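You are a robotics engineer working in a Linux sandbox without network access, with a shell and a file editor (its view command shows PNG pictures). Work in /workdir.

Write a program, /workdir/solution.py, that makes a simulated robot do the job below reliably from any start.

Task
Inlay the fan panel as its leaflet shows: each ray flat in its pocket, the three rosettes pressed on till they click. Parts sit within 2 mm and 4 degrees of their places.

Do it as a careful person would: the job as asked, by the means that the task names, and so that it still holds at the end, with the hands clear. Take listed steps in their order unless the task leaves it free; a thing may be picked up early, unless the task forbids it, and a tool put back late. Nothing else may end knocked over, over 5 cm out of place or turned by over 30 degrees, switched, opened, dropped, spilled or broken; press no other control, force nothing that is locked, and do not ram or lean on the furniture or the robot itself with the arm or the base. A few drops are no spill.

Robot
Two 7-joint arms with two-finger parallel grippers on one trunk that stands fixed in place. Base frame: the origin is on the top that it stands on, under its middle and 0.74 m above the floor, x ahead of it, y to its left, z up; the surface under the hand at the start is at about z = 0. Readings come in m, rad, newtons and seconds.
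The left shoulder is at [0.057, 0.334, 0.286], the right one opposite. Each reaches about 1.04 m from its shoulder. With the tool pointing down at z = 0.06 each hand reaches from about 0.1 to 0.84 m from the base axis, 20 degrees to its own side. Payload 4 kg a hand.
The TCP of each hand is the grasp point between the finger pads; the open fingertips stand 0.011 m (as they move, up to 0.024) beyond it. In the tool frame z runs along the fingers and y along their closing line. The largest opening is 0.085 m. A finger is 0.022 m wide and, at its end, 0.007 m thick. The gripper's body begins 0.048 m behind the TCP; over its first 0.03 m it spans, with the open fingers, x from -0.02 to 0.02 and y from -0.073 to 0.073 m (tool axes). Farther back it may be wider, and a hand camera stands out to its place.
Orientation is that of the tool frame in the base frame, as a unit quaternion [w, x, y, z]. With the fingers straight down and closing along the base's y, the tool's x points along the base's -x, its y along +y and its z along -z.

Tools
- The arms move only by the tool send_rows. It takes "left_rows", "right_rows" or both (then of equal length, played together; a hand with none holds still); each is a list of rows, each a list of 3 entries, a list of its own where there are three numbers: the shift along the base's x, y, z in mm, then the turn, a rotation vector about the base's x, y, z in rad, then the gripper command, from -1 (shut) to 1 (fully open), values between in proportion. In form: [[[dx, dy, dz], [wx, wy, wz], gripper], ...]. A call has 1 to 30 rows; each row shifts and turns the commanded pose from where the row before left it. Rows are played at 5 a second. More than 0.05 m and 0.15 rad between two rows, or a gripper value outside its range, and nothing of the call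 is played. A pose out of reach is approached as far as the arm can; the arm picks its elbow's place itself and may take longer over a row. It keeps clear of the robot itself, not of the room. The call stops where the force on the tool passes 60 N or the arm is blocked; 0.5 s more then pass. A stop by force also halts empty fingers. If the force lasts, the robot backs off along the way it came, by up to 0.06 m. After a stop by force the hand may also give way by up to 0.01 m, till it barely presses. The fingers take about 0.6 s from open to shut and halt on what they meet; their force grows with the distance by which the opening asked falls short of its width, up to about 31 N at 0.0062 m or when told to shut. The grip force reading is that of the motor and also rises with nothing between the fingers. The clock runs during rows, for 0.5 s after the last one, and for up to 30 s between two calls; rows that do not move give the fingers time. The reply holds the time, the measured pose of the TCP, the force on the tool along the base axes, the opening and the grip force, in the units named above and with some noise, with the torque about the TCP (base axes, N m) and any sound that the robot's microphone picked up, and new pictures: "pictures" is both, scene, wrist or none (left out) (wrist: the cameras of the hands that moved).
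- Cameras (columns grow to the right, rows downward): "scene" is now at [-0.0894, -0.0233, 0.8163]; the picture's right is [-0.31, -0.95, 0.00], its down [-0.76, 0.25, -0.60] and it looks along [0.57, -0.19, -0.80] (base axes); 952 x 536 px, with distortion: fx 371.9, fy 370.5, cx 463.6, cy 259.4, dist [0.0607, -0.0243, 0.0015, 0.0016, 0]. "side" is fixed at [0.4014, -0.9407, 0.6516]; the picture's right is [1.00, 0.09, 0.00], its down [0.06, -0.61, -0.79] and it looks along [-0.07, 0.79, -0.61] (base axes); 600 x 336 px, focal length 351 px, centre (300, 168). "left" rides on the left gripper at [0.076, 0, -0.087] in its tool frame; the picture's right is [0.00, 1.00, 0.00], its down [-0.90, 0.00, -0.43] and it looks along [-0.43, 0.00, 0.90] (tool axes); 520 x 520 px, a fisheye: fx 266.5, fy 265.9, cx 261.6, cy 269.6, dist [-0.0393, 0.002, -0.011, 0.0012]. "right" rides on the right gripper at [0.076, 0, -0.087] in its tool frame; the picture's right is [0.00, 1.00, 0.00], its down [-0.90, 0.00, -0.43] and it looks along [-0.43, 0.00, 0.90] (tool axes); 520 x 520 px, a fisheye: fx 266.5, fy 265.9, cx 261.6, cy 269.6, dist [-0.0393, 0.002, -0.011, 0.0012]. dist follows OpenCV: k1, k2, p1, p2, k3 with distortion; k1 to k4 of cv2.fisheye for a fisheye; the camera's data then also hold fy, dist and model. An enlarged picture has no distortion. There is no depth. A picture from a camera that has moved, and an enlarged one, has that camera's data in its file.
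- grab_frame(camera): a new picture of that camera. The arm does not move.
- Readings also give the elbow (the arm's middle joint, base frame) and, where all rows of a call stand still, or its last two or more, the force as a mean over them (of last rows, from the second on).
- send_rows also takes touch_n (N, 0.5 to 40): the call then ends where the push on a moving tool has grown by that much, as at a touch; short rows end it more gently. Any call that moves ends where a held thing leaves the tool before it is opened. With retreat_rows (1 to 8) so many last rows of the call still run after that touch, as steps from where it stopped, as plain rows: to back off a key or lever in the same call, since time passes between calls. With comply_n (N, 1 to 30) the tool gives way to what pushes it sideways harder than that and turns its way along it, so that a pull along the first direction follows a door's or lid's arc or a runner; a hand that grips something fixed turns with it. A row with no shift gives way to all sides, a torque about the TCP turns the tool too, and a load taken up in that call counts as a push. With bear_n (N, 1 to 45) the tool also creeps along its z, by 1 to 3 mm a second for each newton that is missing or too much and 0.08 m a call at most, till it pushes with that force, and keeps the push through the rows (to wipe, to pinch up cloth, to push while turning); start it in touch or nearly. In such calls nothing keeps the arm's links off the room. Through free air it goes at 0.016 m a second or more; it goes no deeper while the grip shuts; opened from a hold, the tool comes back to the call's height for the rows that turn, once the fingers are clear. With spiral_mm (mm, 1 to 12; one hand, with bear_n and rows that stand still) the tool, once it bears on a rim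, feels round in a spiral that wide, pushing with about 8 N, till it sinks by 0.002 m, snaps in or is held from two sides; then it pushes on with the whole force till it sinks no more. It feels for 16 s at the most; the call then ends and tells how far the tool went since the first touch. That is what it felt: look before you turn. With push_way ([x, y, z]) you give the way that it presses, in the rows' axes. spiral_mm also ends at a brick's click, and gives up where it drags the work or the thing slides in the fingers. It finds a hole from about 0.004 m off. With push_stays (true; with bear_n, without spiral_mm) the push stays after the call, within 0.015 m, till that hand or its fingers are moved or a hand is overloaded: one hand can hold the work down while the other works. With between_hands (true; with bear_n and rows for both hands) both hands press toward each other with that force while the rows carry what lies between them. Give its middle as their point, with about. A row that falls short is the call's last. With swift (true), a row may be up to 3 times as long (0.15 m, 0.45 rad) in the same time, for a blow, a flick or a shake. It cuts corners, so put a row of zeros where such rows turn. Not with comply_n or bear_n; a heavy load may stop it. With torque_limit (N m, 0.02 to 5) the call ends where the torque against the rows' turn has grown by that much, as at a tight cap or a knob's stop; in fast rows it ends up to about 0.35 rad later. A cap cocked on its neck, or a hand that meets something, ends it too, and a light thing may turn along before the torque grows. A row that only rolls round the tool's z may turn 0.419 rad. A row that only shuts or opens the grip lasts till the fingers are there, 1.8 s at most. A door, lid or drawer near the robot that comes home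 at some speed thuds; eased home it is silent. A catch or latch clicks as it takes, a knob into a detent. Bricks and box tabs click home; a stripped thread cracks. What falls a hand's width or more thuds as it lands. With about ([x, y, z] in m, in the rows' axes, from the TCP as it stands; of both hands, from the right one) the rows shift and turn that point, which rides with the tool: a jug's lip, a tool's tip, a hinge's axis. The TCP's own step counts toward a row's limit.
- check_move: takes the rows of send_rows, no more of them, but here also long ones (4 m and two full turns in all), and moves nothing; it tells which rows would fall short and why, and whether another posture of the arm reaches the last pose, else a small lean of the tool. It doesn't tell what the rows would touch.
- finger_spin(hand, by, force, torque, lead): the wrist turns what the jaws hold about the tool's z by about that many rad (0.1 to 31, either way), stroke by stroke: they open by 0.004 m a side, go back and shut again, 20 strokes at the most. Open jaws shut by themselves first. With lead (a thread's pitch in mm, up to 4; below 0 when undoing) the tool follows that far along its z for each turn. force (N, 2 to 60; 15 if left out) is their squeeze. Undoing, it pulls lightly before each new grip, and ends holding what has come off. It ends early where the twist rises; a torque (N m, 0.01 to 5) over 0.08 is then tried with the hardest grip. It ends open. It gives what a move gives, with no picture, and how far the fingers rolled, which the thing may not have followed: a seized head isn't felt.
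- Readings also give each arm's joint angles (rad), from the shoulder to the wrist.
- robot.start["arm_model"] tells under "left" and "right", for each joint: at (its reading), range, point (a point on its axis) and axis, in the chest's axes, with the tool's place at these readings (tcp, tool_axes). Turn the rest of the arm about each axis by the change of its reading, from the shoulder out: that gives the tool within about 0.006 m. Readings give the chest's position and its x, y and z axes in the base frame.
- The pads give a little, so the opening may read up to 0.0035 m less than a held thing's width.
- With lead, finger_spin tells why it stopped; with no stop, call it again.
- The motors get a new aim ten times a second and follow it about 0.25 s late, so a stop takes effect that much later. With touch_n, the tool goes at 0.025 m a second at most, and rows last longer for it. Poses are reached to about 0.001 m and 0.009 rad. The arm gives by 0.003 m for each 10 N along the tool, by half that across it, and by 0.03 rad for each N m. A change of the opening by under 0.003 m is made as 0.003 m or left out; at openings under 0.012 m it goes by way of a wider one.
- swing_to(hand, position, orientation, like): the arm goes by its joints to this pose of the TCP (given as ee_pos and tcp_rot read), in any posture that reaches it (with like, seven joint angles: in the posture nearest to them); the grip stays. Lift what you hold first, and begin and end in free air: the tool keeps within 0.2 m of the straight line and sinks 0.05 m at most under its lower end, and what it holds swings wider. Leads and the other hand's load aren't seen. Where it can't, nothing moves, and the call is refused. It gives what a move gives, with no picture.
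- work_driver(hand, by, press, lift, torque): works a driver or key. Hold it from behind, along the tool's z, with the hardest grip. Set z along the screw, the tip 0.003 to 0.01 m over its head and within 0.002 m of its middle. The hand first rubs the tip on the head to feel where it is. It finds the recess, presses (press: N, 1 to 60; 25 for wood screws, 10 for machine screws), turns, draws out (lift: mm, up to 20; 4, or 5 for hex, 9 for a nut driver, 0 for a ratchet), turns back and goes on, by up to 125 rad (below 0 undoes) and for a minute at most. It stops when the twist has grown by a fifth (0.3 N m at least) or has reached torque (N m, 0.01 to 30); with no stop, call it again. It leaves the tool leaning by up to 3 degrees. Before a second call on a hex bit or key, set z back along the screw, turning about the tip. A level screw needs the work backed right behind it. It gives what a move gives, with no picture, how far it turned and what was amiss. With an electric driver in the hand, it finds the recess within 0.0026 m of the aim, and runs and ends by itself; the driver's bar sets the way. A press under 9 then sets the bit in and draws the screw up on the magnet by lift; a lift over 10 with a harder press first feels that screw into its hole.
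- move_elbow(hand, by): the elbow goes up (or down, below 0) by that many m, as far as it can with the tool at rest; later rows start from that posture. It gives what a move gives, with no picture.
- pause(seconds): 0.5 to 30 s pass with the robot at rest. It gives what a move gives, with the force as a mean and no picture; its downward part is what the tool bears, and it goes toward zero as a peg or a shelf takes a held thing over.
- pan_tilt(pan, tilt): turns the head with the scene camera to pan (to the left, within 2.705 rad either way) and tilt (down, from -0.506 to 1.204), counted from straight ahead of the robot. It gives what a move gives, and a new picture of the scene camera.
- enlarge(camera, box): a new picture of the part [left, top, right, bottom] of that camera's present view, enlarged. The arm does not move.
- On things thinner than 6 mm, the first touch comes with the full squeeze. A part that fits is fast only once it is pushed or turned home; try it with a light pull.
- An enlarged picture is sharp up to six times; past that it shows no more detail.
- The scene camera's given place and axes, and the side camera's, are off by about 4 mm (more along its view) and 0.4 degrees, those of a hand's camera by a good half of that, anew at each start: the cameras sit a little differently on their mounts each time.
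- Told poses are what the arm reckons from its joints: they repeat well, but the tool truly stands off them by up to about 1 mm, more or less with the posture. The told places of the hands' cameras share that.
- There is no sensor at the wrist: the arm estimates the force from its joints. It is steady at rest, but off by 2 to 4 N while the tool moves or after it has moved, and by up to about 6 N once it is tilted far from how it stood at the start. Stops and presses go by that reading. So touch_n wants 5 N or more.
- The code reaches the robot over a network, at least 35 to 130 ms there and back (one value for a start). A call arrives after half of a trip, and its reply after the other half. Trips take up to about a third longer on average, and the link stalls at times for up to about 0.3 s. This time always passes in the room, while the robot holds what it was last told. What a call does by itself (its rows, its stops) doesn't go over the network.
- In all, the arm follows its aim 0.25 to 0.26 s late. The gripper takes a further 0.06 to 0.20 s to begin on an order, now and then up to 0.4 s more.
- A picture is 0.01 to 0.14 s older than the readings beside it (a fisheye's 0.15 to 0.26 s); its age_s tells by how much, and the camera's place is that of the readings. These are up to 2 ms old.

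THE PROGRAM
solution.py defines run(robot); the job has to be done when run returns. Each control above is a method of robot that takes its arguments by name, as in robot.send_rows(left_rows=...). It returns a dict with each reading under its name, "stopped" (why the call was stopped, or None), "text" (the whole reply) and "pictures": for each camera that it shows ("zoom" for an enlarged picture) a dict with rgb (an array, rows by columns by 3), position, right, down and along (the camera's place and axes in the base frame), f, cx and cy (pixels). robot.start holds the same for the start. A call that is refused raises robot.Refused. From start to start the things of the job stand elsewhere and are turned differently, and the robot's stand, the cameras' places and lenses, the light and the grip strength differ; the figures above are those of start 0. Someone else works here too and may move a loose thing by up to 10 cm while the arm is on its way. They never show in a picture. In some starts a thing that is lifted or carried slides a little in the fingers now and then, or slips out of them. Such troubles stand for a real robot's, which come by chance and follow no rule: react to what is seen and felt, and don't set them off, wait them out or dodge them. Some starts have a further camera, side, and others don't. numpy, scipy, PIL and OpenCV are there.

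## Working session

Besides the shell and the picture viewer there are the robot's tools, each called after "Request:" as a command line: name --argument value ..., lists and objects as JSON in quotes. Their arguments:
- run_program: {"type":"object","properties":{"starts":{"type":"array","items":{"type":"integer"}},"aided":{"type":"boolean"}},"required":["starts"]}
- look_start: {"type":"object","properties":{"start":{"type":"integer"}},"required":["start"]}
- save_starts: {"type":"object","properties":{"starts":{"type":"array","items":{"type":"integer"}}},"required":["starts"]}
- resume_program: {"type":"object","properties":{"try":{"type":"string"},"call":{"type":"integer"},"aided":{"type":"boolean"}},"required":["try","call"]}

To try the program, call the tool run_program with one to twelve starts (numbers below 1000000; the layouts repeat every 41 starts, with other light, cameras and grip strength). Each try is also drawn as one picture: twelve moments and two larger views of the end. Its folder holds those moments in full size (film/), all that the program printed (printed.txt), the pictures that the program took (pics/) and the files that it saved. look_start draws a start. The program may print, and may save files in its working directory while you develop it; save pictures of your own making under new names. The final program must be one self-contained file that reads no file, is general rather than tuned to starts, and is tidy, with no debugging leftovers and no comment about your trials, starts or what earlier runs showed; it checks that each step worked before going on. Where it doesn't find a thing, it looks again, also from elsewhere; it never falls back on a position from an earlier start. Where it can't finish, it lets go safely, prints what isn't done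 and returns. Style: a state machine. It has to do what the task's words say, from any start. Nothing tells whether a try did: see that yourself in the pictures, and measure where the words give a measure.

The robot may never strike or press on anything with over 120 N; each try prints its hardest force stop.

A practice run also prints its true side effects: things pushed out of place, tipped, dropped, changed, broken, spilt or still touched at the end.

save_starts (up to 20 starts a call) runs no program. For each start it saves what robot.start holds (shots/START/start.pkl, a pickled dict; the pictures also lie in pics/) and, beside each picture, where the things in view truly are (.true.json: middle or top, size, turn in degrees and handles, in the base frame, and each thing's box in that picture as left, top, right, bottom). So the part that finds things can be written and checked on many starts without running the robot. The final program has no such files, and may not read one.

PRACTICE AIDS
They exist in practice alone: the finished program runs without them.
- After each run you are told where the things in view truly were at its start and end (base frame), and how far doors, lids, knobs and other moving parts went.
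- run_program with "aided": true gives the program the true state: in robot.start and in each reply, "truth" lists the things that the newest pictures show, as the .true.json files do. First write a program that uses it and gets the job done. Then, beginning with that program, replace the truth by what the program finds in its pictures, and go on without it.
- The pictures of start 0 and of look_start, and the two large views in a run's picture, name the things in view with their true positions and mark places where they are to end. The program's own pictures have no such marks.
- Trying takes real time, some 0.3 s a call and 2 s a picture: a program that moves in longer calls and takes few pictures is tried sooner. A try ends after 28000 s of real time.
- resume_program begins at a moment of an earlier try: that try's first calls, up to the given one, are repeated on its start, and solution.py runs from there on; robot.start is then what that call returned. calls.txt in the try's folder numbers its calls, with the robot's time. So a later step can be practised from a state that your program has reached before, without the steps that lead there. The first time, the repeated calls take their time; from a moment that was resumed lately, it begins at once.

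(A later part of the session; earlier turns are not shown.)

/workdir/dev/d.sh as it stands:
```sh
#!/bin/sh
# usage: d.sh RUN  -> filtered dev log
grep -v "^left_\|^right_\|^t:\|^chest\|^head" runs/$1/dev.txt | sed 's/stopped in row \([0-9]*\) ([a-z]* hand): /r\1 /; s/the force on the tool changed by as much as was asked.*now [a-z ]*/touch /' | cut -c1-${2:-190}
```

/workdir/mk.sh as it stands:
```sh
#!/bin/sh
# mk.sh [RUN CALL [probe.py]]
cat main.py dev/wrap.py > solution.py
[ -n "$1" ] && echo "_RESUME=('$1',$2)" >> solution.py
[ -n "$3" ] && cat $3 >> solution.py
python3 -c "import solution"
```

```bash
cd /workdir; sed -n 420,900p main.py
```

```text
    def slopes(image, at, normal, offsets):
        """The image's change along each normal, at each of the offsets."""
        tangent = normal[:, ::-1] * (-1, 1)
        offsets = np.r_[offsets[0] - 0.5, offsets, offsets[-1] + 0.5]
        grid = (at[:, None, None] + offsets[:, None, None] * normal[:, None, None]
                + np.arange(-2, 3)[:, None] * tangent[:, None, None]).reshape(len(at), -1, 2)
        profile = cv2.remap(image, grid.astype(np.float32), None, cv2.INTER_CUBIC,
                            borderMode=cv2.BORDER_REPLICATE).reshape(len(at), len(offsets), 5, -1).mean(2)
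        return profile[:, 2:] - profile[:, :-2]

    def seek(self, pose, samples, reach):
        """The samples in sight, how each shifts with the pose, and the offset and strength of its edge."""
        at, normal = self.across(pose, samples["point"], samples["direction"])
        seen = self.pick(self.clear, at) > 0
        samples, at, normal = samples[seen], at[seen], normal[seen]
        if len(samples) < 25:
            return None
        offsets = np.arange(-reach - 0.5, reach + 0.51, 0.5)
        kind = samples["kind"][:, None]
        slope = self.slopes(self.colours, at, normal, offsets)
        size = np.where(kind == DARKER_INSIDE, (-slope[..., 0]).clip(0), norm(slope, axis=2))
        wall_top = self.pixels(put(pose, samples["point"] + samples["wall"][:, None] * (0, 0, 1)))
        hue, second = (norm(self.slopes(self.hues, line, normal, offsets), axis=2) for line in (at, wall_top))
        merit = np.where(kind == NEW_MATERIAL, np.sqrt(size) * (hue + np.minimum(second, 2 * hue)), size)
        before, peak, after = size[:, :-2], size[:, 1:-1], size[:, 2:]
        merit = merit[:, 1:-1] * (peak > before) * (peak >= after) * np.exp(-0.5 * (offsets[1:-1] / reach) ** 2)
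        best = np.arange(len(at)), merit.argmax(1)
        fine = 0.25 * (before - after)[best] / np.minimum((before - 2 * peak + after)[best], -1e-6)
        real = (merit[best] > 0) & ((kind[:, 0] != NEW_MATERIAL) | (hue[:, 1:-1][best] > 0.012))
        shifts = [((self.pixels(put(pose @ nudge, samples["point"])) - at) * normal).sum(1) / 1e-4 for nudge in NUDGES]
        return samples, np.stack(shifts, 1), offsets[1:-1][best[1]] + fine.clip(-0.5, 0.5), peak[best] * real

    def from_above(self, z):
        """The picture laid on the level z: colours, where they count, and each cell's place."""
        span = np.arange(-1.05, 1.05, CELL / (self.pose[2, 3] - z)) * (self.pose[2, 3] - z)
        xs, ys = np.meshgrid(span + self.pose[0, 3], span + self.pose[1, 3])
        places = np.stack([xs, ys, np.full_like(xs, z)], -1)
        grid = self.pixels(places).astype(np.float32)
        rgb = cv2.remap(cv2.GaussianBlur(self.rgb, (0, 0), 0.7), grid, None, cv2.INTER_LINEAR)
        return rgb, cv2.remap(self.clear, grid, None, cv2.INTER_NEAREST).astype(np.float32), places


def fit(views, edges, start, spread, reaches):
    """Move a pose till its edges lie on the pictures', held to the start by the spread of each axis.

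    Gives the pose and the share of the visible outline that has an edge under it, in the worst view.
    """
    pose, support = start, 0.0
    prior = np.diag(1 / np.square(spread, dtype=float))
    for reach in reaches:
        found = [view.seek(pose, edges(view, pose), reach) for view in views]
        if None in found:
            return start, 0.0
        samples, slopes, offset, strength = map(np.concatenate, zip(*found))
        drift = inv(start) @ pose
        pull = prior @ np.r_[drift[:3, 3], turn_of(drift)]
        step = np.zeros(6)
        for scale in np.maximum(reach * np.array([1, 0.5, 0.3, 0.2, 0.2]), 0.4):
            weight = samples["weight"] * (strength / 8).clip(0, 1) / (1 + ((offset - slopes @ step) / scale) ** 2)
            weighted = slopes.T * weight / max(1.0, scale) ** 2
            step = np.linalg.solve(weighted @ slopes + prior, weighted @ offset - pull)
        pose = pose @ frame(step[:3], step[3:])
        support = min(np.average((np.abs(offset - slopes @ step) < 0.9 * len(views)) & (strength > 2.5),
                                 weights=samples["weight"] ** 3) for samples, slopes, offset, strength in found)
    return pose, support


def best_of(fits):
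    return max(fits, key=lambda fitted: fitted[1])


def either_way_up(fitter, shape, guess):
    """The fit of a loose part; unless it plainly lies upright, the other ways to rest are tried too."""
    fits = [fitter(guess)]
    if fits[0][1] < 0.85 or toppled(fits[0][0]):
        fits += map(fitter, shape.resting(guess))
    return best_of((pose, support - 0.1 * toppled(pose)) for pose, support in fits)


def matches(mask, valid, outline, angles, cell, border):
    """For each cell, how well the outline set there encloses the mask, and at which of the angles."""
    half = int((norm(outline, axis=1).max() + border) / cell) + 2
    evidence = ((mask - 0.3) * valid).astype(np.float32)
    best, turned = np.full(mask.shape, -1, np.float32), np.zeros(mask.shape)
    for angle in angles:
        corners = put(level(yaw=angle), layers((outline, 0)))[:, :2] / cell + half
        inside = cv2.fillPoly(np.zeros((2 * half + 1,) * 2, np.uint8), [np.rint(corners * 8).astype(np.int32)],
                              1, shift=3)
        distance = cv2.distanceTransform(1 - inside, cv2.DIST_L2, 3) * cell
        around = (distance > 0) & (distance <= border)
        score = cv2.filter2D(evidence, -1, inside / inside.sum() - around / around.sum(),
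                             borderType=cv2.BORDER_CONSTANT)
        turned[score > best] = angle
        best = np.maximum(best, score)
    return best, turned


def fit_panel(view, guess, inlaid=(), spread=(10, 10, 0.1, 0.001, 0.001, 0.1), reaches=(6, 4, 2, 2)):
    """The panel's pose near the guess, and its support."""
    return fit([view], partial(panel_edges, inlaid=inlaid), guess, spread, reaches)


def find_panel(view, inlaid):
    """The panel's pose wherever it lies in the view, or None."""
    rgb, valid, places = (image[::2, ::2] for image in view.from_above(PANEL_TOP))
    warmth = tones(rgb)[..., 1:].sum(-1)
    wooden = np.clip((warmth - np.percentile(warmth[valid > 0], 15) - 0.2) / 0.15, 0, 1)
    score, turned = matches(wooden, valid, PANEL_OUTLINE - PANEL_MIDDLE[:2], np.radians(np.arange(0, 360, 4)),
                            2 * CELL, 16)
    cell = np.unravel_index(score.argmax(), score.shape)
    guess = level(*places[cell], turned[cell]) @ frame(np.negative(PANEL_MIDDLE))
    spread = (20, 20, 5, 0.01, 0.01, 0.1)
    near, _ = fit_panel(view, guess, inlaid, spread, (10, 8, 6, 4))
    pose, support = best_of(fit_panel(view, near @ level(yaw=np.radians(20 * pockets)), inlaid, spread)
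                            for pockets in range(-4, 5))
    return pose if support > 0.75 else None


def find_leaflet(views, oak):
    """The middle of the leaflet's foot, a wide edge with paper behind it and none before, or None."""
    kernel = np.zeros((int(LEAFLET_WIDTH / CELL) | 1, 25), np.float32)
    kernel[:, 14:] = 1 / kernel[:, 14:].size
    for view in views:
        rgb, valid, places = view.from_above(0)
        paper = likeness(rgb, oak)["paper"] * valid
        behind, before = (cv2.filter2D(paper, -1, side, borderType=cv2.BORDER_CONSTANT)
                          for side in (kernel, kernel[:, ::-1].copy()))
        score = behind - before
        cell = np.unravel_index((score - places[..., 0] / 1000).argmax(), score.shape)
        if score[cell] > 0.42:
            return places[cell]
    return None


def wood_at(view, shape, pose, oak):
    """The wood that the view shows on a part at this pose, or None."""
    spots = np.vstack([layers((shape.outline * share, 10)) for share in (0.2, 0.35, 0.5, 0.65, 0.8)])
    pixels = view.pixels(put(pose, spots))
    columns, rows = np.rint(pixels[view.pick(view.clear, pixels) > 0]).astype(int).T
    if len(rows) < 5:
        return None
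    seen = tones(np.median(view.rgb[rows, columns], 0)) - oak
    misfit, wood = min((unlikeness(seen, wood), wood) for wood in ("walnut", "cherry", "lime"))
    return wood if misfit < 12 else None


def outside(outline, pose, point):
    """How far a point lies outside of an outline at this pose; below 0 within it."""
    x, y, _ = put(inv(pose), point)
    return -cv2.pointPolygonTest(outline.astype(np.float32), (x, y), True)


def find_parts(view, kinds, oak, panel, inlaid):
    """The loose parts of these (shape, wood) kinds that a wide view shows."""
    rgb, valid, places = view.from_above(BOARD_TOP + 11)
    masks, parts = likeness(rgb, oak), []
    for shape, wood in kinds:
        angles = np.arange(0, 2 * np.pi, np.radians(6)) if shape is RAY else np.arange(4) * np.pi / 2 / shape.petals
        alike = [solid for place in inlaid if place.wood == wood for solid in place.shape.solids(panel @ place.pose)]
        taken = view.pick(view.cover(alike), view.pixels(places).reshape(-1, 2)).reshape(valid.shape)
        score, turned = matches(masks[wood], valid * (1 - taken), shape.outline, angles, CELL, 10)
        for _ in range(8):
            cell = np.unravel_index(score.argmax(), score.shape)
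            if score[cell] < 0.4:
                break
            middle, eye = places[cell], view.pose[:3, 3]
            ground = PANEL_TOP if outside(PANEL_OUTLINE, panel, middle) < 0 else BOARD_TOP
            middle = middle + (eye - middle) * (ground - BOARD_TOP) / (eye[2] - middle[2])
            fitter = partial(fit, [view], shape.edges, spread=(10, 10, 4, 0.15, 0.1, 0.2), reaches=(6, 4, 3, 2, 2))
            pose, support = either_way_up(fitter, shape, level(*middle[:2], ground, turned[cell]))
            if support > 0.7 and wood_at(view, shape, pose, oak) == wood:
                parts.append(Part(shape, wood, pose, support))
            score[norm(places - places[cell], axis=-1) < 28] = -1
    return parts


def fit_part(views, shape, guess, spread):
    """Pose and support of a part near the guess in close views; other tilts are tried if need be."""
    scale = views[0].lens["f"] / put(views[0].inverse, guess[:3, 3])[2]
    reaches = [*np.rint(np.clip(scale * np.array([5, 3.5, 2, 1.2]), 3, 36)), 3, 2, 2]
    best = best_of(fit(views, shape.edges, guess, spread, reaches[first:]) for first in (3, 0))
    for turn in np.kron(np.diag(np.minimum(spread[3:], (0.35, 0.15, 0.15))), [[1], [-1]]):
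        if best[1] > 0.85:
            break
        start = guess @ frame((0, 0, 8), turn) @ level(z=-8)
        best = best_of([best, fit(views, shape.edges, start, spread, reaches)])
    return best


# ------------------------------------------------------------------ moving

WRIST = (0, 0, -310)                        # the wrist's centre in the tool's frame
WRIST_RANGE = (252, 718)                    # its distances from the shoulder that the elbow allows
LANE_X = 330.0                              # out of the shoulders' dead zones, short of the leaflet
LEAFLET_WIDTH, LEAFLET_HEIGHT, LEAFLET_DEPTH, LEAFLET_SLOPE = 420.0, 265.0, 195.0, 0.6
COLUMNS = np.array([(15, 0, 58, 130), (60, 330, 52, 330), (60, -330, 52, 330)])     # x, y, radius, height
HAND_BALLS = np.array([(0, 0, 5, 22), (0, 35, -45, 30), (0, -35, -45, 30), (76, 0, -90, 28),
                       (-58, 0, -100, 28), (45, 0, -155, 50), (0, 0, -150, 48), (0, 0, -230, 48),
                       (0, 0, -310, 58)], float)


def wrists_apart(a, b):
    return norm(put(a, WRIST) - put(b, WRIST))


def clearance(tools, leaflet, load=None):
    """The least room between a hand at these poses, with its load, and the leaflet, wall and robot."""
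    balls = HAND_BALLS if load is None else np.vstack([HAND_BALLS, np.c_[load, np.full(len(load), 5)]])
    x, y, z = np.concatenate([put(tool, balls[:, :3]) for tool in tools]).T
    rooms = [np.maximum(np.hypot(x - cx, y - cy) - radius, z - height) for cx, cy, radius, height in COLUMNS]
    if leaflet is not None:
        face = (leaflet[0] + LEAFLET_SLOPE * z - x) / np.hypot(1, LEAFLET_SLOPE)
        rooms.append(np.max([face, np.abs(y - leaflet[1]) - LEAFLET_WIDTH / 2, z - LEAFLET_HEIGHT], 0))
        rooms.append(leaflet[0] + LEAFLET_DEPTH - x)
    return (np.min(rooms, 0) - np.tile(balls[:, 3], len(tools))).min()


class Hand:
    """One arm with its gripper and camera."""

    def __init__(self, robot, name):
        self.robot, self.name = robot, name
        self.side = 1 if name == "left" else -1
        self.shoulder = np.array([60.0, 330.0 * self.side, 286.0])
        self.camera_error = np.eye(4)
        self.oak = None
        self.parked = False
        self.clicked = False
        self.shunned = []                   # poses that the arm fell short of
        self.grip = 1.0
        self.read(robot.start)
        self.aim = self.pose                # where the rows sent so far lead; the arm scatters about it
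        self.lens = robot.start["pictures"].get(name) or robot.grab_frame(camera=name)["pictures"][name]
        self.mount = inv(self.pose) @ camera_pose(self.lens)
        self.first_view = View(self.lens, self)

    def read(self, reply):
        self.reply = reply
        self.clicked |= "snap" in str(reply.get("heard")) or "click" in str(reply.get("heard"))
        w, x, y, z = reply[f"{self.name}_tcp_rot"]
        self.pose = frame(1000 * np.array(reply[f"{self.name}_ee_pos"]), Rotation.from_quat((x, y, z, w)).as_rotvec())
        self.opening = 1000 * reply[f"{self.name}_grip_width"]
        self.push = reply[f"{self.name}_wrist_force"][2]
        joints, bearing = reply[f"{self.name}_joint angles"], self.bearing(self.pose)
        rough = bearing + self.side * (np.pi - joints[6])
        self.yaw = rough + wrap(self.split(self.pose)[1] - rough)
        self.twisted = abs(joints[0] + self.side * bearing) > 1.2

    @staticmethod
    def split(pose):
        """A tool pose as its lean from straight down (a rotation vector) and its yaw."""
        axis = np.cross((0, 0, -1), pose[:3, 2])
        lean = axis / max(norm(axis), 1e-12) * np.arccos(np.clip(-pose[2, 2], -1, 1))
        return lean, yaw_of(frame(turn=-lean) @ pose @ DOWN)

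    def bearing(self, pose):
        """The direction from the shoulder to the wrist, seen from above."""
        x, y, _ = put(pose, WRIST) - self.shoulder
        return np.arctan2(y, x)

    def winding(self, pose):
        """The yaw by which to reach a pose, and how far that winds the wrist from mid-range."""
        middle = self.bearing(pose) + np.pi * self.side
        wound = wrap(self.split(pose)[1] - middle)
        return middle + wound, abs(wound)

    def reaches(self, pose):
        return WRIST_RANGE[0] < norm(put(pose, WRIST) - self.shoulder) < WRIST_RANGE[1]

    def path(self, start, yaw, goals, step, swing=0.13):
        """Poses from the start through the goals, no more than step and swing apart, and the last yaw."""
        poses = []
        for goal in goals:
            (lean, _), (goal_lean, goal_yaw) = self.split(start), self.split(goal)
            shift, turn = goal[:3, 3] - start[:3, 3], wrap(goal_yaw - yaw)
            if abs(turn) > 0.35 or norm(shift[:2]) > 100:
                turn = self.winding(goal)[0] - yaw
            count = int(max(norm(shift) / step, (abs(turn) + norm(goal_lean - lean)) / swing)) + 1
            poses += [frame(start[:3, 3] + share * shift, lean + share * (goal_lean - lean))
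                      @ level(yaw=yaw + share * turn) @ DOWN for share in np.arange(1, count + 1) / count]
            start, yaw = goal, yaw + turn
        return poses, yaw

    def route(self, start, yaw, goal, leaflet, load=None):
        """Goals that lead to a pose: straight, or by way of the free lane where that has more room."""
        def in_lane(pose):
            return level(x=LANE_X - pose[0, 3]) @ pose

        def merit(goals):
            poses = self.path(start, yaw, goals, 30, 0.25)[0]
            return min(clearance(poses, leaflet, load), 20) - 10 * sum(not self.reaches(pose) for pose in poses)

        return max(([goal], [in_lane(start), goal], [in_lane(goal), goal], [in_lane(start), in_lane(goal), goal]),
                   key=lambda goals: merit(goals) - len(goals))

    def rows(self, poses):
        return [[(after[:3, 3] - before[:3, 3]).tolist(), turn_of(after @ inv(before)).tolist(), self.grip]
                for before, after in zip([self.aim] + poses, poses)]

    def can_follow(self, goals):
        rows = self.rows(self.path(self.aim, self.yaw, goals, 400, 0.8)[0])
        try:
            return "fall short" not in self.robot.check_move(**{f"{self.name}_rows": rows})["text"]
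        except self.robot.Refused:
            return False

    def send(self, poses, **options):
        """Play one row to each pose; tells whether all were played to their end."""
        self.parked = False
        self.read(self.robot.send_rows(**{f"{self.name}_rows": self.rows(poses)}, **options))
        played = self.reply["stopped"] is None and "out of reach" not in self.reply["text"]
        self.aim = blend(poses[-1], self.pose, 0.35) if played and "bear_n" not in options else self.pose
        return played

    def move(self, *goals, step=35, **options):
        """Go through the goals and come to rest; tells whether the hand arrived."""
        poses = self.path(self.aim, self.yaw, goals, step)[0] + [goals[-1]]
        legs = np.array_split(poses, len(poses) // 28 + 1)
        return all(self.send(list(leg), **options) for leg in legs) and gap(self.pose, goals[-1])[0] < 6

    def swing(self, pose):
        """Go to a pose by the joints, into the plain posture with the elbow up and a little outward."""
        x, y, z, w = Rotation.from_matrix(pose[:3, :3]).as_quat()
        bearing, yaw = self.bearing(pose), self.winding(pose)[0]
        like = [-self.side * bearing - 0.4, 0.4, -0.5, 1.5, 0, 1.3, np.pi - self.side * (yaw - bearing)]
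        self.read(self.robot.swing_to(hand=self.name, position=(pose[:3, 3] / 1000).tolist(),
                                      orientation=[w, x, y, z], like=like))
        self.aim = self.pose

    def open_to(self, opening):
        self.grip = float(np.clip(opening / 42.5 - 1, -1, 1))
        self.send([self.aim] * 3)

    def bear(self, force, **options):
        """Push down with this force, and keep pushing."""
        self.send([self.aim] * 5, bear_n=force, push_way=[0, 0, -1], **options)

    def ease(self):
        """Take back the push till the hand barely presses."""
        depth = self.pose[2, 3]
        for _ in range(5):
            if self.push < 3 or self.pose[2, 3] > depth + 0.7:
                break
            self.send([raised(self.aim, 0.28 * self.push)] * 3)
            self.aim = self.pose

    def wide_view(self):
        return View(self.robot.grab_frame(camera=self.name)["pictures"][self.name], self)

    def close_view(self, shape, pose, margin):
        """An enlarged view of a part at this pose."""
        rim = shape.outline * (1 + margin / norm(shape.outline, axis=1, keepdims=True))
        points = put(pose, layers((rim, 0), (rim * 0.8, PART_HEIGHT)))
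        pixels = project(self.lens, put(inv(self.pose @ self.mount @ self.camera_error), points))
        size = np.array(self.lens["rgb"].shape[1::-1])
        low = np.clip(pixels.min(0), 0, size - 60)
        high = np.clip(pixels.max(0), low + 50, size - 1)
        reply = self.robot.enlarge(camera=self.name, box=[int(value) for value in (*low, *high)])
        return View(reply["pictures"]["zoom"], self)


def calibrate(sightings):
    """The camera's error on its mount, and the panel's pose, from (told camera pose, panel in camera) pairs.

    The third value is the largest disagreement that is left between the sightings.
    """
    marks = layers((circle(0, 60, 110, 6), PANEL_TOP))
    first = sightings[0][0] @ sightings[0][1]

    def unpack(values):
        return frame(values[:3], values[3:6]), level(*values[6:8], 0, values[8])

    def misfit(values):
        error, panel = unpack(values)
        return np.concatenate([(put(told @ error @ seen, marks) - put(panel, marks)).ravel()
                               for told, seen in sightings] + [values[:6] * (0.6, 0.6, 0.3, 350, 350, 350)])

    solved = least_squares(misfit, np.r_[np.zeros(6), first[:2, 3], yaw_of(first)], x_scale="jac")
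    return *unpack(solved.x), np.abs(solved.fun[:-6]).max()


# ------------------------------------------------------------------ the job

HOVER = 45.0                                # over a grip, for looking
CARRY_Z = 62.0                              # a carried part's underside clears all that is inlaid
LOOK_Z, PARK_Z, SEARCH_Z = 240.0, 260.0, 300.0
MOST_ATTEMPTS, MOST_STEPS, MOST_COST = 12, 900, 100.0
LYING = (15, 15, 6, 0.3, 0.2, 0.3)          # how far a fit may move a part that lies loose
HELD = (6, 6, 4, 0.15, 0.15, 0.15)          # a rosette between the fingers
HELD_RAY = (6, 6, 4, 0.002, 0.004, 0.15)    # a ray, whose flat sides keep it from rolling
SLIPPED_RAY = (6, 6, 4, 0.002, 0.15, 0.15)  # and one that has pitched in the fingers


class Stuck(Exception):
    """The job can't go on."""


@dataclass(eq=False)
class Plan:
    hand: Hand
    part: Part
    place: Place
    grip: np.ndarray        # the tool in the part's frame
    cost: float
    petal: int = 0          # which of the place's poses the part is to take
    rest: object = None     # for a toppled part, the tool's pose that lays it down upright
    stops: int = 0          # how often the part has stopped short of its home

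    @property
    def pick(self):
        return self.part.pose @ self.grip

    @property
    def held(self):
        """The part's pose while it is in the fingers."""
        return self.hand.pose @ inv(self.grip)

    def home(self, panel):
        return self.place.poses(panel)[self.petal]

    def touch(self, panel):
        """The tool's pose with its shut fingertips on the middle of the part at home."""
        return self.home(panel) @ tips_at(self.grip, 0, PART_HEIGHT)

    def ends(self, panel):
        """The tool's poses at the end of the move."""
        return [self.home(panel) @ self.grip, self.touch(panel)] if self.rest is None else [self.rest]


class Job:
    """The state machine: each state is a method that returns the next one, or None at the end."""

    def __init__(self, robot):
        self.robot = robot
        self.hands = [Hand(robot, "right"), Hand(robot, "left")]
        self.places = leaflet_places()
        self.panel = None
        self.leaflet = None
        self.loose = []
        self.beds = []                      # where parts have lain, so that there is room for one
        self.plan = None
        self.holding = False
        self.searches = 0

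    def run(self):
        state = self.find_panel
        try:
            for _ in range(MOST_STEPS):
                state = state()
                if state is None:
                    break
        except (Stuck, self.robot.Refused) as reason:
            print(f"Stopping: {reason}")
        self.let_go()
        missing = [place.name for place in self.places if not place.filled]
        print("Not done: " + ", ".join(missing) if missing else "The fan panel is inlaid.")

    # ---- helpers

    def travel(self, hand, goal, load=None):
        """Bring a hand to a pose, never lower on the way than at the higher end."""
        top = max(hand.pose[2, 3], goal[2, 3]) if load is not None else max(min(hand.pose[2, 3], 130), goal[2, 3], 105)
        return hand.move(*self.way(hand, hand.pose, hand.yaw, goal, min(top, 130), load))

    def way(self, hand, start, yaw, goal, floor, load=None):
        """Goals from a start to a pose that cross the table with the TCP at the floor's height or over."""
        distance, angle = gap(start, goal)
        if distance < 25 and angle < 0.3:
            return [goal]
        up, over = (raised(pose, max(floor - pose[2, 3], 0)) for pose in (start, goal))
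        goals = [up] + hand.route(up, yaw, over, self.leaflet, load) + [goal]
        return [pose for before, pose in zip([start] + goals, goals) if max(gap(before, pose)) > 0.01]

    def look_pose(self, hand, x, y, z=LOOK_Z, yaw=0.0):
        """A pose from which the hand's camera looks down on (x, y), or as near to that as it reaches."""
        least = hand.side * hand.bearing(level(x, y) @ DOWN) + 0.5
        pose = level(x, y, z, hand.side * max(hand.side * yaw, least)) @ level(x=10) @ DOWN
        for _ in range(40):
            if hand.reaches(pose):
                break
            outward = (put(pose, WRIST) - hand.shoulder) * (1, 1, 0)
```

```bash
cd /workdir; sed -n 900,1400p main.py
```

```text
            outward = (put(pose, WRIST) - hand.shoulder) * (1, 1, 0)
            pose = frame(outward / norm(outward) * (10 if norm(outward) < 400 else -10)) @ pose
        return pose

    def park(self, hand):
        """Take a hand out of the way, and set its arm right."""
        if hand.parked:
            return
        goal = level(400, 570 * hand.side, PARK_Z, np.clip(hand.yaw * hand.side, 1.3, 5.5) * hand.side) @ DOWN
        if not self.travel(hand, goal):
            hand.move(raised(hand.pose, PARK_Z - hand.pose[2, 3]))
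        with suppress(self.robot.Refused):
            hand.swing(goal)
        hand.parked = True

    def make_way_for(self, hand):
        for other in self.hands:
            if other is not hand:
                self.park(other)

    def inlaid(self):
        return [place for place in self.places if place.filled]

    def sight_panel(self, hand, in_the_way):
        """The panel's pose as the hand sees it past these solids, or None if it has gone from its place."""
        view = hand.wide_view()
        view.hide(in_the_way)
        panel, support = fit_panel(view, level(*self.panel[:2, 3], 0, yaw_of(self.panel)), self.inlaid())
        return panel if support > 0.7 else None

    def search_panel(self, hands):
        """Look for the panel from one place after another."""
        for hand in hands:
            spots = [None] + [(x, y * hand.side) for y in (50, 220) for x in (330, 450)]
            for spot in spots:
                if spot is not None:
                    self.make_way_for(hand)
                    self.travel(hand, self.look_pose(hand, *spot, SEARCH_Z, 0.4 * hand.side))
                panel = find_panel(hand.wide_view(), self.inlaid())
                if panel is not None:
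                    self.panel = panel
                    return
        raise Stuck("the panel is not to be seen")

    def wanted(self):
        """The empty places of the leaflet's present step."""
        empty = [place for place in self.places if not place.filled]
        return [place for place in empty if place.step == min(other.step for other in empty)]

    def note_parts(self, hand):
        """Add what the hand's camera shows now to the loose parts."""
        kinds = {(place.shape, place.wood): None for place in self.places if not place.filled}
        for part in find_parts(hand.wide_view(), kinds, hand.oak, self.panel, self.inlaid()):
            middle = part.pose[:3, 3]
            if any(place.filled and place.shape is part.shape and place.miss(self.panel, part.pose)[0] < 15
                   for place in self.places):
                continue
            same = [other for other in self.loose if norm(other.pose[:2, 3] - middle[:2]) < 22]
            if all(part.support > other.support for other in same):
                self.loose = [other for other in self.loose if other not in same] + [part]

    def strain(self, hand, pose):
        """The cost of a tool pose low over the work: infinite out of reach, high in a tight spot."""
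        if not (hand.reaches(pose) and hand.reaches(raised(pose, HOVER))):
            return np.inf
        x, y, _ = put(pose, WRIST)
        crossing = np.clip(-hand.side * y / 100 - 1.5, 0, 1) * (7 + 0.25 * max(290 - x, 0))
        return (60 * max(hand.winding(pose)[1] - 2.5, 0) ** 2 + 1.5 * max(15 - clearance([pose], self.leaflet), 0)
                + crossing + 25 * sum(wrists_apart(pose, other) < 70 for other in hand.shunned))

    def plans(self, parts, places):
        """The ways to bring one of the parts to one of the places, the easiest first.

        A way also costs what it leaves for the other parts and places; a part on the panel goes first.
        """
        plans, least = [], np.full((len(parts), len(places)), 3 * MOST_COST)
        for hand, (row, part) in product(self.hands, enumerate(parts)):
            for lean, grip in part.shape.grips():
                pick = part.pose @ grip
                cost = self.strain(hand, pick) + abs(lean) + 0.5 * max(-lean, 0)
                cost += 2 * (part.shape is RAY and grip[0, 0] > 0) + 0.3 * abs(hand.winding(pick)[0] - hand.yaw)
                for column, place in enumerate(places) if cost < MOST_COST else ():
                    for petal, home in enumerate(place.poses(self.panel)):
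                        turn = abs(hand.winding(home @ grip)[0] - hand.winding(pick)[0])
                        total = cost + self.strain(hand, home @ grip) + turn
                        if total < MOST_COST:
                            plans.append(Plan(hand, part, place, grip, total, petal))
                            least[row, column] = min(least[row, column], total)
        for plan in plans:
            rest = np.delete(np.delete(least, parts.index(plan.part), 0), places.index(plan.place), 1)
            plan.cost = 1.05 * plan.cost + rest[linear_sum_assignment(rest)].sum()
        stray = [part for part in parts if outside(PANEL_OUTLINE, self.panel, part.pose[:3, 3]) < 15]
        return sorted(plans, key=lambda plan: (plan.part not in stray, plan.cost))

    def turnovers(self, parts, place):
        """The ways to set one of the toppled parts upright where there is room for it, the easiest first."""
        plans = []
        for part in parts:
            others = [(PANEL_OUTLINE, self.panel)] + [(other.shape.outline, other.pose)
                                                      for other in self.loose if other is not part]
            spots = layers(*[(part.shape.outline * share, 0) for share in (0.3, 0.65, 1)])
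            for bed in self.beds + [next(part.shape.resting(part.pose))]:
                room = min(outside(*other, spot) for other in others for spot in put(bed, spots))
                for hand, (lean, pick, rest) in product(self.hands, part.pinches(bed)):
                    cost = self.strain(hand, pick) + self.strain(hand, rest) + abs(lean) + 2 * np.clip(15 - room, 0, 25)
                    if cost < MOST_COST:
                        plans.append(Plan(hand, part, place, inv(part.pose) @ pick, cost, rest=rest))
        return sorted(plans, key=lambda plan: plan.cost)

    def next_plan(self, parts, places):
        """The plan to follow for these parts and places, or None."""
        return self.first_workable(self.turnovers([part for part in parts if toppled(part.pose)], places[0])
                                   + self.plans([part for part in parts if not toppled(part.pose)], places))

    def stations(self, plan):
        """The poses from which to measure a part: over its grip, and first from beside it if it is a ray."""
        over = plan.pick @ level(z=-HOVER)
        beside = min((frame(sign * 55 * over[:3, 1] * (1, 1, 0) + (0, 0, 15)) @ over for sign in (1, -1)),
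                     key=partial(self.strain, plan.hand))
        return [beside, over] if plan.part.shape is RAY and self.strain(plan.hand, beside) < MOST_COST else [over]

    def first_workable(self, plans):
        """The first plan whose whole way the arm can follow, or None."""
        refused = []
        for plan in plans:
            hand, (end, *after) = plan.hand, plan.ends(self.panel)
            if any(other is hand and min(wrists_apart(pose, plan.pick), wrists_apart(pose, end)) < 25
                   for other, pose in refused):
                continue
            self.make_way_for(hand)
            stations = self.stations(plan)
            fetch = self.way(hand, hand.pose, hand.yaw, stations[0], 105) + stations[1:] + [plan.pick]
            yaw = hand.path(hand.pose, hand.yaw, fetch, 400, 0.8)[1]
            bring = self.way(hand, plan.pick, yaw, end, CARRY_Z + plan.grip[2, 3], self.load(plan))
            if hand.can_follow(fetch + bring + after):
                return plan
            refused.append((hand, end if hand.can_follow(fetch) else plan.pick))
            if len(refused) == 40:
                break
        return None

    @staticmethod
    def load(plan):
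        """The held part's outline in the tool's frame."""
        return put(inv(plan.grip), layers((plan.part.shape.outline, 5)))

    def sight_held(self):
        """The pose of the part between the fingers, or None if it is not there."""
        plan = self.plan
        hand, shape = plan.hand, plan.part.shape
        if hand.opening < 8:
            return None
        view = hand.close_view(shape, plan.held, 7)
        pose, support = fit_part([view], shape, plan.held, HELD_RAY if shape is RAY else HELD)
        if shape is RAY and support < 0.8:
            slipped = fit_part([view], shape, plan.held, SLIPPED_RAY)
            if slipped[1] > support + 0.1:
                pose, support = slipped
        return pose if support > 0.55 else None

    def measure_grip(self):
        """Note how the part sits in the fingers; tells whether it is still there."""
        pose = self.sight_held()
        if pose is not None:
            self.plan.grip = inv(pose) @ self.plan.hand.pose
        return pose is not None

    def count_attempt(self):
        self.plan.place.attempts += 1
        if self.plan.place.attempts > MOST_ATTEMPTS:
            raise Stuck(f"the {self.plan.place.name} won't go home")

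    def reach_in(self):
        """Bring the open fingers to the grip; tells whether nothing was in their way."""
        hand, pick = self.plan.hand, self.plan.pick
        hand.move(pick @ level(z=-30), pick @ level(z=-15), step=15)
        hand.move(pick, step=5, touch_n=8)
        return gap(hand.pose, pick)[0] < 3

    def release(self, height=HOVER):
        """Open the fingers just clear of the handle and rise."""
        hand = self.plan.hand
        hand.open_to(max(hand.opening, self.plan.part.shape.width) + 7)
        self.holding = False
        hand.move(raised(hand.pose, 16), raised(hand.pose, height), step=12)

    def set_down(self):
        """Put the held part back where it lay."""
        plan = self.plan
        hand = plan.hand
        hand.move(raised(hand.pose, 2 * CARRY_Z - plan.held[2, 3]), step=12)
        self.travel(hand, raised(plan.pick, 2 * CARRY_Z - plan.part.pose[2, 3]), self.load(plan))
        hand.move(raised(hand.pose, -max(plan.held[2, 3], 0)), step=5, touch_n=6)
        plan.part.pose = plan.held
        self.release()

    def look_over(self, hand, pose):
        hand.grip = 1.0
        self.travel(hand, self.look_pose(hand, *pose[:2, 3], yaw=hand.yaw))
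        self.note_parts(hand)

    def let_go(self):
        if self.holding:
            self.set_down()
        for hand in self.hands:
            self.park(hand)

    # ---- states

    def find_panel(self):
        self.search_panel(self.hands)
        return self.calibrate_cameras

    def calibrate_cameras(self):
        """Each hand sights the panel from three sides, which tells how its camera sits on its mount."""
        for hand in self.hands:
            self.make_way_for(hand)
            for _ in range(3):
                x, y, _ = put(self.panel, PANEL_MIDDLE)
                views, sightings = [], []
                for aside, z, yaw in ((0, LOOK_Z, 0.4), (110, 170, 1.6), (0, LOOK_Z, 3.1)):
                    if not self.travel(hand, self.look_pose(hand, x, y + aside * hand.side, z, yaw * hand.side)):
                        self.park(hand)
                        break
                    views.append(hand.wide_view())
                    panel, support = fit_panel(views[-1], self.panel, (), (20, 20, 8, 0.02, 0.02, 0.1), (8, 6, 4, 2, 2))
                    if support < 0.75:
                        self.search_panel([hand])
                        break
                    sightings.append((views[-1].told, views[-1].inverse @ panel))
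                else:
                    error, panel, misfit = calibrate(sightings)
                    if misfit < 2.5:
                        break
            else:
                raise Stuck(f"the {hand.name} camera's views of the panel disagree")
            hand.camera_error, self.panel = error, panel
            spots = views[0].pixels(put(panel, layers((inset(PANEL_OUTLINE[:61], 7)[2:-2], PANEL_TOP))))
            columns, rows = np.rint(spots[views[0].pick(views[0].clear, spots) > 0]).astype(int).T
            hand.oak = np.median(tones(views[0].rgb[rows, columns]), 0)
            if self.leaflet is None:
                self.leaflet = find_leaflet([hand.first_view] + views, hand.oak)
        return self.survey

    def survey(self):
        """Look over both sides of the panel, and over the panel itself if that is not enough."""
        self.searches += 1
        if self.searches > 4:
            raise Stuck(f"no part for the {self.wanted()[0].name} is in sight and in reach")
        self.loose = []
        _, middle, _ = put(self.panel, PANEL_MIDDLE)
        for hand in sorted(self.hands, key=lambda hand: hand.parked):
            self.make_way_for(hand)
            hand.open_to(85)
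            spots = [(300, 360), (460, 360)]
            if self.searches > 1:
                spots = [(330, 60), (470, 130), (480, 440), (300, 480), (250, 250)]
            for x, aside in spots:
                yaw = hand.side * (0.3 if self.searches < 3 else 1.2 * (self.searches - 2))
                self.travel(hand, self.look_pose(hand, x, middle + aside * hand.side, yaw=yaw))
                self.note_parts(hand)
        return self.choose

    def choose(self):
        """Pick the part, place, hand and grip for the next move of the leaflet's present step."""
        places = self.wanted()
        if not places:
            return None
        for hand in self.hands:
            if hand.twisted:
                self.park(hand)
        parts = [part for part in self.loose if (part.shape, part.wood) == (places[0].shape, places[0].wood)]
        self.plan = self.next_plan(parts, places)
        return self.survey if self.plan is None else self.approach

    def approach(self):
        """Measure the part from close by, till hand and part agree."""
        self.count_attempt()
        for _ in range(3):
            plan = self.plan
            hand, part = plan.hand, plan.part
            hand.grip = (part.shape.width + 18) / 42.5 - 1
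            views, pose = [], part.pose
            for station in self.stations(plan):
                if not self.travel(hand, station):
                    hand.shunned += [station, plan.pick]
                    self.park(hand)
                    return self.choose
                view = hand.close_view(part.shape, pose, 14)
                fitter = partial(fit_part, views + [view], part.shape, spread=LYING)
                found, support = either_way_up(fitter, part.shape, pose)
                if support > 0.55:
                    views, pose = views + [view], found
            if view not in views or wood_at(view, part.shape, pose, hand.oak) != part.wood:
                return self.look_around
            distance, angle = gap(part.pose, pose)
            part.pose = pose
            if distance < 12 and angle < 0.25 and hand.can_follow([plan.pick @ level(z=-30), plan.pick]):
                return self.turn_over if plan.rest is not None else self.tip if part.missed else self.grasp
            self.plan = self.next_plan([part], [plan.place])
            if self.plan is None:
                self.loose.remove(part)
                return self.choose
        return self.choose

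    def look_around(self):
        """The part is not where it was thought to be: look over that neighbourhood again."""
        part = self.plan.part
        self.loose = [other for other in self.loose if other is not part]
        self.look_over(self.plan.hand, part.pose)
        return self.choose

    def turn_over(self):
        """Pinch the toppled part by its raised rim, and lean it on its other rim to fall flat."""
        plan = self.plan
        hand = plan.hand
        hand.open_to(plan.part.shape.wall + 19)
        self.reach_in()
        hand.open_to(0)
        hand.move(raised(hand.pose, CARRY_Z), step=10)
        if hand.opening < 1.5:
            return self.look_around
        self.travel(hand, raised(plan.rest, CARRY_Z), self.load(plan))
        hand.move(raised(hand.pose, 20 - CARRY_Z), step=12)
        hand.move(raised(hand.pose, -30), step=4, touch_n=6)
        plan.part.pose = plan.held
        hand.open_to(hand.opening + 8)
        hand.move(hand.pose @ level(z=-HOVER), step=6)
        return self.look_around

    def tip(self):
        """Stroke down over the rim of a part that offered no handle: that tips it if it balances upside down."""
        hand, pick = self.plan.hand, self.plan.pick
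        over = raised(pick @ level(y=self.plan.part.shape.half_width - 15), 8)
        hand.grip = -1.0
        hand.move(raised(over, 15), over, step=8)
        hand.move(raised(over @ level(y=26), -19), step=4, touch_n=10)
        hand.move(raised(hand.pose, HOVER), step=12)
        return self.look_around

    def grasp(self):
        plan = self.plan
        hand, part = plan.hand, plan.part
        if self.reach_in():
            hand.open_to(0)
            self.holding = True
            if abs(hand.opening - part.shape.width) < 4 and self.measure_grip():
                self.beds.append(next(part.shape.resting(part.pose)))
                return self.carry
        part.missed = True
        self.release()
        return self.approach

    def carry(self):
        """Bring the part over its place."""
        plan = self.plan
        hand, home = plan.hand, plan.home(self.panel)
        goal = raised(home, CARRY_Z - home[2, 3]) @ plan.grip
        arrived = self.travel(hand, goal, self.load(plan))
        if not self.measure_grip():
            return self.lost
        if not arrived:
            hand.shunned.append(home @ plan.grip)
            self.set_down()
            return self.choose
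        return self.align

    def lost(self):
        """The part has left the fingers, or can't be made out in them."""
        if self.plan.hand.opening > 8:
            self.set_down()
        self.plan.part.pose = self.plan.held
        self.holding = False
        return self.look_around

    def align(self):
        """Measure the panel from over the place, bring the part just over it, and see that nothing shifted."""
        plan = self.plan
        hand, shape = plan.hand, plan.part.shape
        panel = self.sight_panel(hand, shape.solids(plan.held))
        if panel is None:
            return self.refind_panel
        self.panel = panel
        home = plan.home(panel)
        if shape.apart(plan.held, home) > 6:
            return self.retry
        goal = raised(home, shape.entry + 4)
        hand.move(raised(goal, 8) @ plan.grip, goal @ plan.grip, step=12)
        seen = self.sight_held()
        if seen is None:
            return self.retry
        panel = self.sight_panel(hand, shape.solids(plan.held))
        slipped = shape.apart(plan.held, seen) > 1.2 or gap(plan.held, seen)[1] > 0.06
        if slipped or panel is None or shape.apart(plan.home(panel), home) > 4:
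            return self.retry
        return self.lay_in if shape is RAY else self.press_on

    def refind_panel(self):
        hand = self.plan.hand
        hand.move(raised(hand.pose, 100))
        self.search_panel([hand])
        return self.carry

    def lower(self, force, slack):
        """Lower the held part to its home, feeling round if it lands on a rim; tells whether it went in."""
        plan = self.plan
        hand, goal = plan.hand, plan.home(self.panel) @ plan.grip
        hand.move(raised(goal, plan.part.shape.entry + 2), step=4)
        hand.move(raised(goal, -0.5), step=3, touch_n=force)
        for options in ({}, {"spiral_mm": 3}):
            if hand.pose[2, 3] - goal[2, 3] > slack:
                hand.bear(force, **options)
        hand.ease()
        return hand.pose[2, 3] - goal[2, 3] < slack

    def lay_in(self):
        """Lower the ray onto the floor of its pocket."""
        if not self.lower(10, 3.5):
            return self.blocked
        self.release(24)
        return self.press_flat

    def press_flat(self):
        """Press on the ray's ridge with the shut fingers; its height tells whether the ray lies flat."""
        plan = self.plan
        hand, touch = plan.hand, plan.touch(self.panel)
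        plan.part.pose = plan.home(self.panel)
        hand.grip = -1.0
        hand.move(raised(touch, 12))
        hand.move(raised(touch, -5), step=4, touch_n=6)
        plan.place.filled = abs(hand.pose[2, 3] - touch[2, 3]) < 1.7
        hand.move(raised(touch, 30))
        return self.tick_off

    def press_on(self):
        """Set the rosette on its peg and press till it clicks."""
        hand = self.plan.hand
        hand.clicked = False
        if not self.lower(10, 5):
            return self.blocked
        for force in (14, 18, 22, 26, 30, 36, 44):
            if not hand.clicked:
                hand.bear(force)
        hand.ease()
        if not hand.clicked:
            return self.retry
        self.release()
        return self.check

    def blocked(self):
        """The part did not go in. The second time, put it back and look for what lies in its way."""
        plan = self.plan
        plan.stops += 1
        if plan.stops < 2:
            return self.retry
        self.set_down()
        self.look_over(plan.hand, plan.home(self.panel))
        return self.choose

    def retry(self):
        """Rise and come to the place anew."""
        self.count_attempt()
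        plan = self.plan
        plan.hand.move(raised(plan.hand.pose, max(CARRY_Z - plan.held[2, 3], 0)), step=10)
        return self.carry

    def check(self):
        """See whether the rosette that was let go sits true on its peg."""
        plan = self.plan
        hand, part, place = plan.hand, plan.part, plan.place
        place.filled, part.pose = True, plan.home(self.panel)
        panel = self.sight_panel(hand, part.shape.solids(part.pose))
        pose, support = fit_part([hand.close_view(part.shape, part.pose, 8)], part.shape, part.pose, HELD)
        if panel is not None and support > 0.55:
            self.panel, part.pose = panel, pose
            if abs(yaw_of(inv(plan.home(panel)) @ pose)) > np.radians(1.5) and place.attempts < MOST_ATTEMPTS:
                return self.true_up
        return self.tick_off

    def true_up(self):
        """Take the rosette by its boss again and turn it on its peg."""
        plan = self.plan
        hand, home = plan.hand, plan.home(self.panel)
        plan.place.attempts += 3
        turned = home @ level(yaw=yaw_of(inv(home) @ plan.part.pose)) @ plan.grip
        hand.move(raised(turned, 16), turned, step=8)
        hand.open_to(0)
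        hand.move(home @ plan.grip)
        self.release()
        return self.check

    def tick_off(self):
        if self.plan.place.filled:
            self.loose.remove(self.plan.part)
            self.searches = 0
        return self.choose


def run(robot):
    Job(robot).run()
```

```bash
cd /workdir; ./mk.sh; cat dev/wrap.py; cat dev/sum.py; cat dev/e.sh; df -h . | tail -1; du -sh runs
```

```text
# ---- development only
import pickle as _pk, time as _tm, traceback as _tb
_LOG=[]; _STATE=['']
import builtins as _b
def print(*a,**k):
    with open('dev.txt','a') as f: _b.print(*a,file=f)
    if str(a[0]).startswith(('Stopping','Not done','The ','Traceback')): _b.print(*a)
def _draw(view,edges,pose,label):
    im=view.rgb.copy(); im[view.clear==0]=(im[view.clear==0]*0.8).astype(np.uint8)+np.array([0,0,40],np.uint8)
    if pose is not None:
        s=edges(view,pose); at=view.pixels(put(pose,s['point'] if s.dtype.names else s)); ok=view.pick(view.clear,at)>0
        for u,v in at[ok]: cv2.circle(im,(int(u*8),int(v*8)),6,(0,255,0),-1,cv2.LINE_AA,3)
    cv2.putText(im,label,(5,20),0,0.6,(255,255,0),2)
    return im
def _note(kind,view,edges,guess,pose,support):
    n=len(_LOG); cv2.imwrite(f'fit_{n:03d}_{_STATE[0]}.jpg',_draw(view,edges,pose,f'{n} {_STATE[0]} {kind} {support:.2f}')[...,::-1],[1,88])
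    lens={k:v for k,v in view.lens.items() if k!='rgb'}
    _LOG.append(dict(kind=kind,state=_STATE[0],png=cv2.imencode('.png',view.rgb)[1],clear=cv2.imencode('.png',view.clear)[1],lens=lens,cam=view.pose,guess=guess,pose=pose,support=support,hand=view._hand))
    return n
_vi=View.__init__
def _vinit(s,picture,hand):
    _vi(s,picture,hand); s._hand=dict(name=hand.name,pose=hand.pose.copy(),opening=hand.opening,error=hand.camera_error,oak=hand.oak,truth=hand.reply.get('truth'))
View.__init__=_vinit
def _six(p): return np.r_[p[:3,3],np.degrees(turn_of(p))].round(1).tolist()
_fp=fit_part
def fit_part(views,shape,guess,spread):
    pose,sup=_fp(views,shape,guess,spread); view=views[-1]
    tr=[t for t in view._hand['truth'] or [] if shape.name in t['name'] and norm(1000*np.array(t['centre'])-put(pose,(0,0,11.5)))<15]
    if tr: print('        truth-est',(1000*np.array(tr[0]['centre'])-put(pose,(0,0,11.5))).round(1),'yaw',tr[0]['yaw'],'tilt',tr[0]['tilt'])
    n=_note(shape.name,view,shape.edges,guess,pose,sup)
    print(f'    #{n} {shape.name} sup {sup:.2f} moved',_six(inv(guess)@pose),'at',pose[:3,3].round(1),'yaw %.1f tilt %.1f'%(np.degrees(yaw_of(pose)),np.degrees(tilt_of(pose))),'w %.1f'%view._hand['opening'])
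    return pose,sup
_fl=fit_panel
_quiet=[False]
def fit_panel(view,guess,inlaid=(),*a,**k):
    pose,sup=_fl(view,guess,inlaid,*a,**k)
    if _quiet[0]: return pose,sup
    n=_note('panel',view,partial(panel_edges,inlaid=inlaid),guess,pose,sup); _LOG[-1]['inlaid']=[p.name for p in inlaid]
    print(f'    #{n} panel sup {sup:.2f}',_six(pose))
    return pose,sup
_fnd=find_panel
def find_panel(view,inlaid):
    _quiet[0]=True; pose=_fnd(view,inlaid); _quiet[0]=False
    n=_note('findpanel',view,partial(panel_edges,inlaid=inlaid),None,pose,0); print(f'    #{n} find panel',None if pose is None else _six(pose))
    return pose
_mv=Hand.move
def _move(s,*goals,**k):
    ok=_mv(s,*goals,**k)
    if not ok or _STATE[0] in('lay_in','press_on','press_flat'): print('      move',ok,(s.pose-goals[-1])[:3,3].round(1),np.degrees(turn_of(s.pose@inv(goals[-1]))).round(1), '' if ok else ('to',goals[-1][:3,3].round(),s.reply[s.name+'_joint angles']))
    return ok
Hand.move=_move
_fps=find_parts
def find_parts(view,kinds,oak,*a):
    parts=_fps(view,kinds,oak,*a)
    n=_note('wide',view,lambda v,p:np.vstack([np.zeros((1,3))]+[put(q.pose,q.shape.edges(v,q.pose)['point']) for q in parts]),None,np.eye(4),0)
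    print(f'    #{n} parts',[(q.wood[0]+q.shape.name[0],*q.pose[:2,3].round().astype(int).tolist(),round(float(q.support),2)) for q in parts])
    return parts
_wa=wood_at
def wood_at(view,shape,pose,oak):
    w=_wa(view,shape,pose,oak)
    if view.lens.get('model')!='fisheye':
        spots=np.vstack([layers((shape.outline*share,10)) for share in (0.2,0.35,0.5,0.65,0.8)]); px=view.pixels(put(pose,spots))
        c,r=np.rint(px[view.pick(view.clear,px)>0]).astype(int).T
        if len(c): print('      tone',w,(tones(np.median(view.rgb[r,c],0))-oak).round(2))
    return w
_cal=calibrate
def calibrate(s):
    e,p,m=_cal(s); print('    calib',np.r_[e[:3,3],np.degrees(turn_of(e))].round(2),_six(p),round(m,2)); return e,p,m
_send=Hand.send
def _snd(s,rows,**k):
    ok=_send(s,rows,**k); r=s.reply
    if not ok or k or r.get('heard') or 'out of reach' in r['text']: print('    send',s.name[0],k,'->',r['stopped'] and r['stopped'][:110],s.pose[:3,3].round(1),'F',np.round(r[s.name+'_wrist_force'],1),{a:b for a,b in r.items() if 'sound' in a or 'heard' in a})
    if 'out of reach' in r['text'] or 'spiral_mm' in k: print('     ',[x for x in r['text'].split(chr(10)) if not x.startswith(('left_','right_','chest','head','t:','truth'))])
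    return ok
Hand.send=_snd
def _wrap(name):
    f=getattr(Job,name)
    def g(s,*a,**k):
        _STATE[0]=name; p=s.plan
        if _CALLS[0] not in _SNAP:
            buf=_io.BytesIO(); _P(buf).dump({k:v for k,v in s.__dict__.items() if not callable(v)}); _SNAP[_CALLS[0]]=(name,buf.getvalue())
        print(f'[{max(h.reply["t"] for h in s.hands):.0f} c{_CALLS[0]}] {name}',(f'{p.hand.name} {p.place.name} cost {p.cost:.0f} from {p.part.pose[:3,3].round()} lean {np.degrees(norm(Hand.split(p.pick)[0])):.0f}' if name=='approach' else f'leaflet {s.leaflet}' if name=='survey' else ''),flush=True)
        return f(s,*a,**k)
    g.__name__=name; setattr(Job,name,g)
import inspect as _in
_src=None
for _n in list(Job.__dict__)[list(Job.__dict__).index('find_panel'):]:
    if callable(Job.__dict__[_n]) and not _n.startswith('_') and _n!='lower': _wrap(_n)
import io as _io
_CALLS=[0]; _SNAP={}; _RESUME=None; _probe=None
class _Counted:
    def __init__(s,robot): s._r=robot; s.start=robot.start; s.Refused=robot.Refused
    def __getattr__(s,name):
        f=getattr(s._r,name)
        def g(**k):
            r=f(**k); _CALLS[0]+=1; return r
        return g
class _P(_pk.Pickler):
    def persistent_id(s,o):
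        if isinstance(o,Shape): return ('shape',o.name)
        if isinstance(o,View): return ('view',0)
        if isinstance(o,_Counted): return ('robot',0)
        if isinstance(o,type) and o in (Hand,Part,Place,Plan): return ('class',o.__name__)
        if isinstance(o,np.ndarray) and o.ndim==3: return ('img',o.shape)
class _U(_pk.Unpickler):
    def persistent_load(s,p):
        return {'shape':lambda n:{x.name:x for x in (RAY,LARGE,SMALL)}[n],'robot':lambda n:s.robot,'view':lambda n:None,'class':lambda n:globals()[n],'img':lambda n:np.zeros(n,np.uint8)}[p[0]](p[1])
def run(robot):
    robot=_Counted(robot)
    try:
        if _RESUME:
            name,data=_pk.load(open(f'/workdir/runs/{_RESUME[0]}/snaps.pkl','rb'))[_RESUME[1]]; _CALLS[0]=_RESUME[1]
            u=_U(_io.BytesIO(data)); u.robot=robot; job=Job.__new__(Job); job.__dict__.update(u.load()); job.robot=robot; job.find_panel=getattr(job,name)
        else: job=Job(robot)
        if _probe: _probe(job)
        else: job.run()
        print('PANEL',_six(job.panel))
    except Exception: print(_tb.format_exc())
    finally: _pk.dump(_LOG,open('log.pkl','wb')); _pk.dump(_SNAP,open('snaps.pkl','wb'))
import sys,re,glob
for r in sorted(sum((glob.glob(f'/workdir/runs/{a}*') for a in sys.argv[1:]),[])):
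    t=open(r+'/dev.txt').read()
    c=lambda k:len(re.findall(k,t))
    print(r.split('/')[-1],{k:c(r'\] '+k) for k in('survey','look_around','retry','lost','refind_panel','true_up','approach') if c(r'\] '+k)},'spiral',c("'spiral_mm'"),'reach',c('out of reach'),'drop',c('left the tool'),
      'snap',re.findall(r"'bear_n': (\d+).*snap",t), re.findall(r'^(?:Stopping|Not done|Traceback).*',t,re.M))
#!/bin/sh
dev/d.sh $1 170 | awk '/truth-est/{t=$0;next} /#.*(ray|rosette) sup/{l=t" "$0; next} {if(l!=""){print l; l=""} print}' | grep -v "move True\|send\|tone\|panel sup"| sed 's/  */ /g; s/moved \[[^]]*\] //' | cut -c1-150
/dev/vda        252G  4.7G   77G   6% /
3.0G	runs
```

```bash
cd /workdir; ls runs | tail -20; ls runs/026_start38 | grep -v '^fit_' ; tail -c 1500 runs/026_start38/printed.txt
```

```text
024_start6
025_start1
025_start20
025_start34
025_start38
026_start1
026_start20
026_start34
026_start38
027_start1
028_start18
028_start7
029_start7
030_start7
031_start7
032_start18
033_start18
034_start1
035_start1
036_start1
calls.txt
dev.txt
film
film.png
log.pkl
pics
printed.txt
snaps.pkl
solution.py
The fan panel is inlaid.
```

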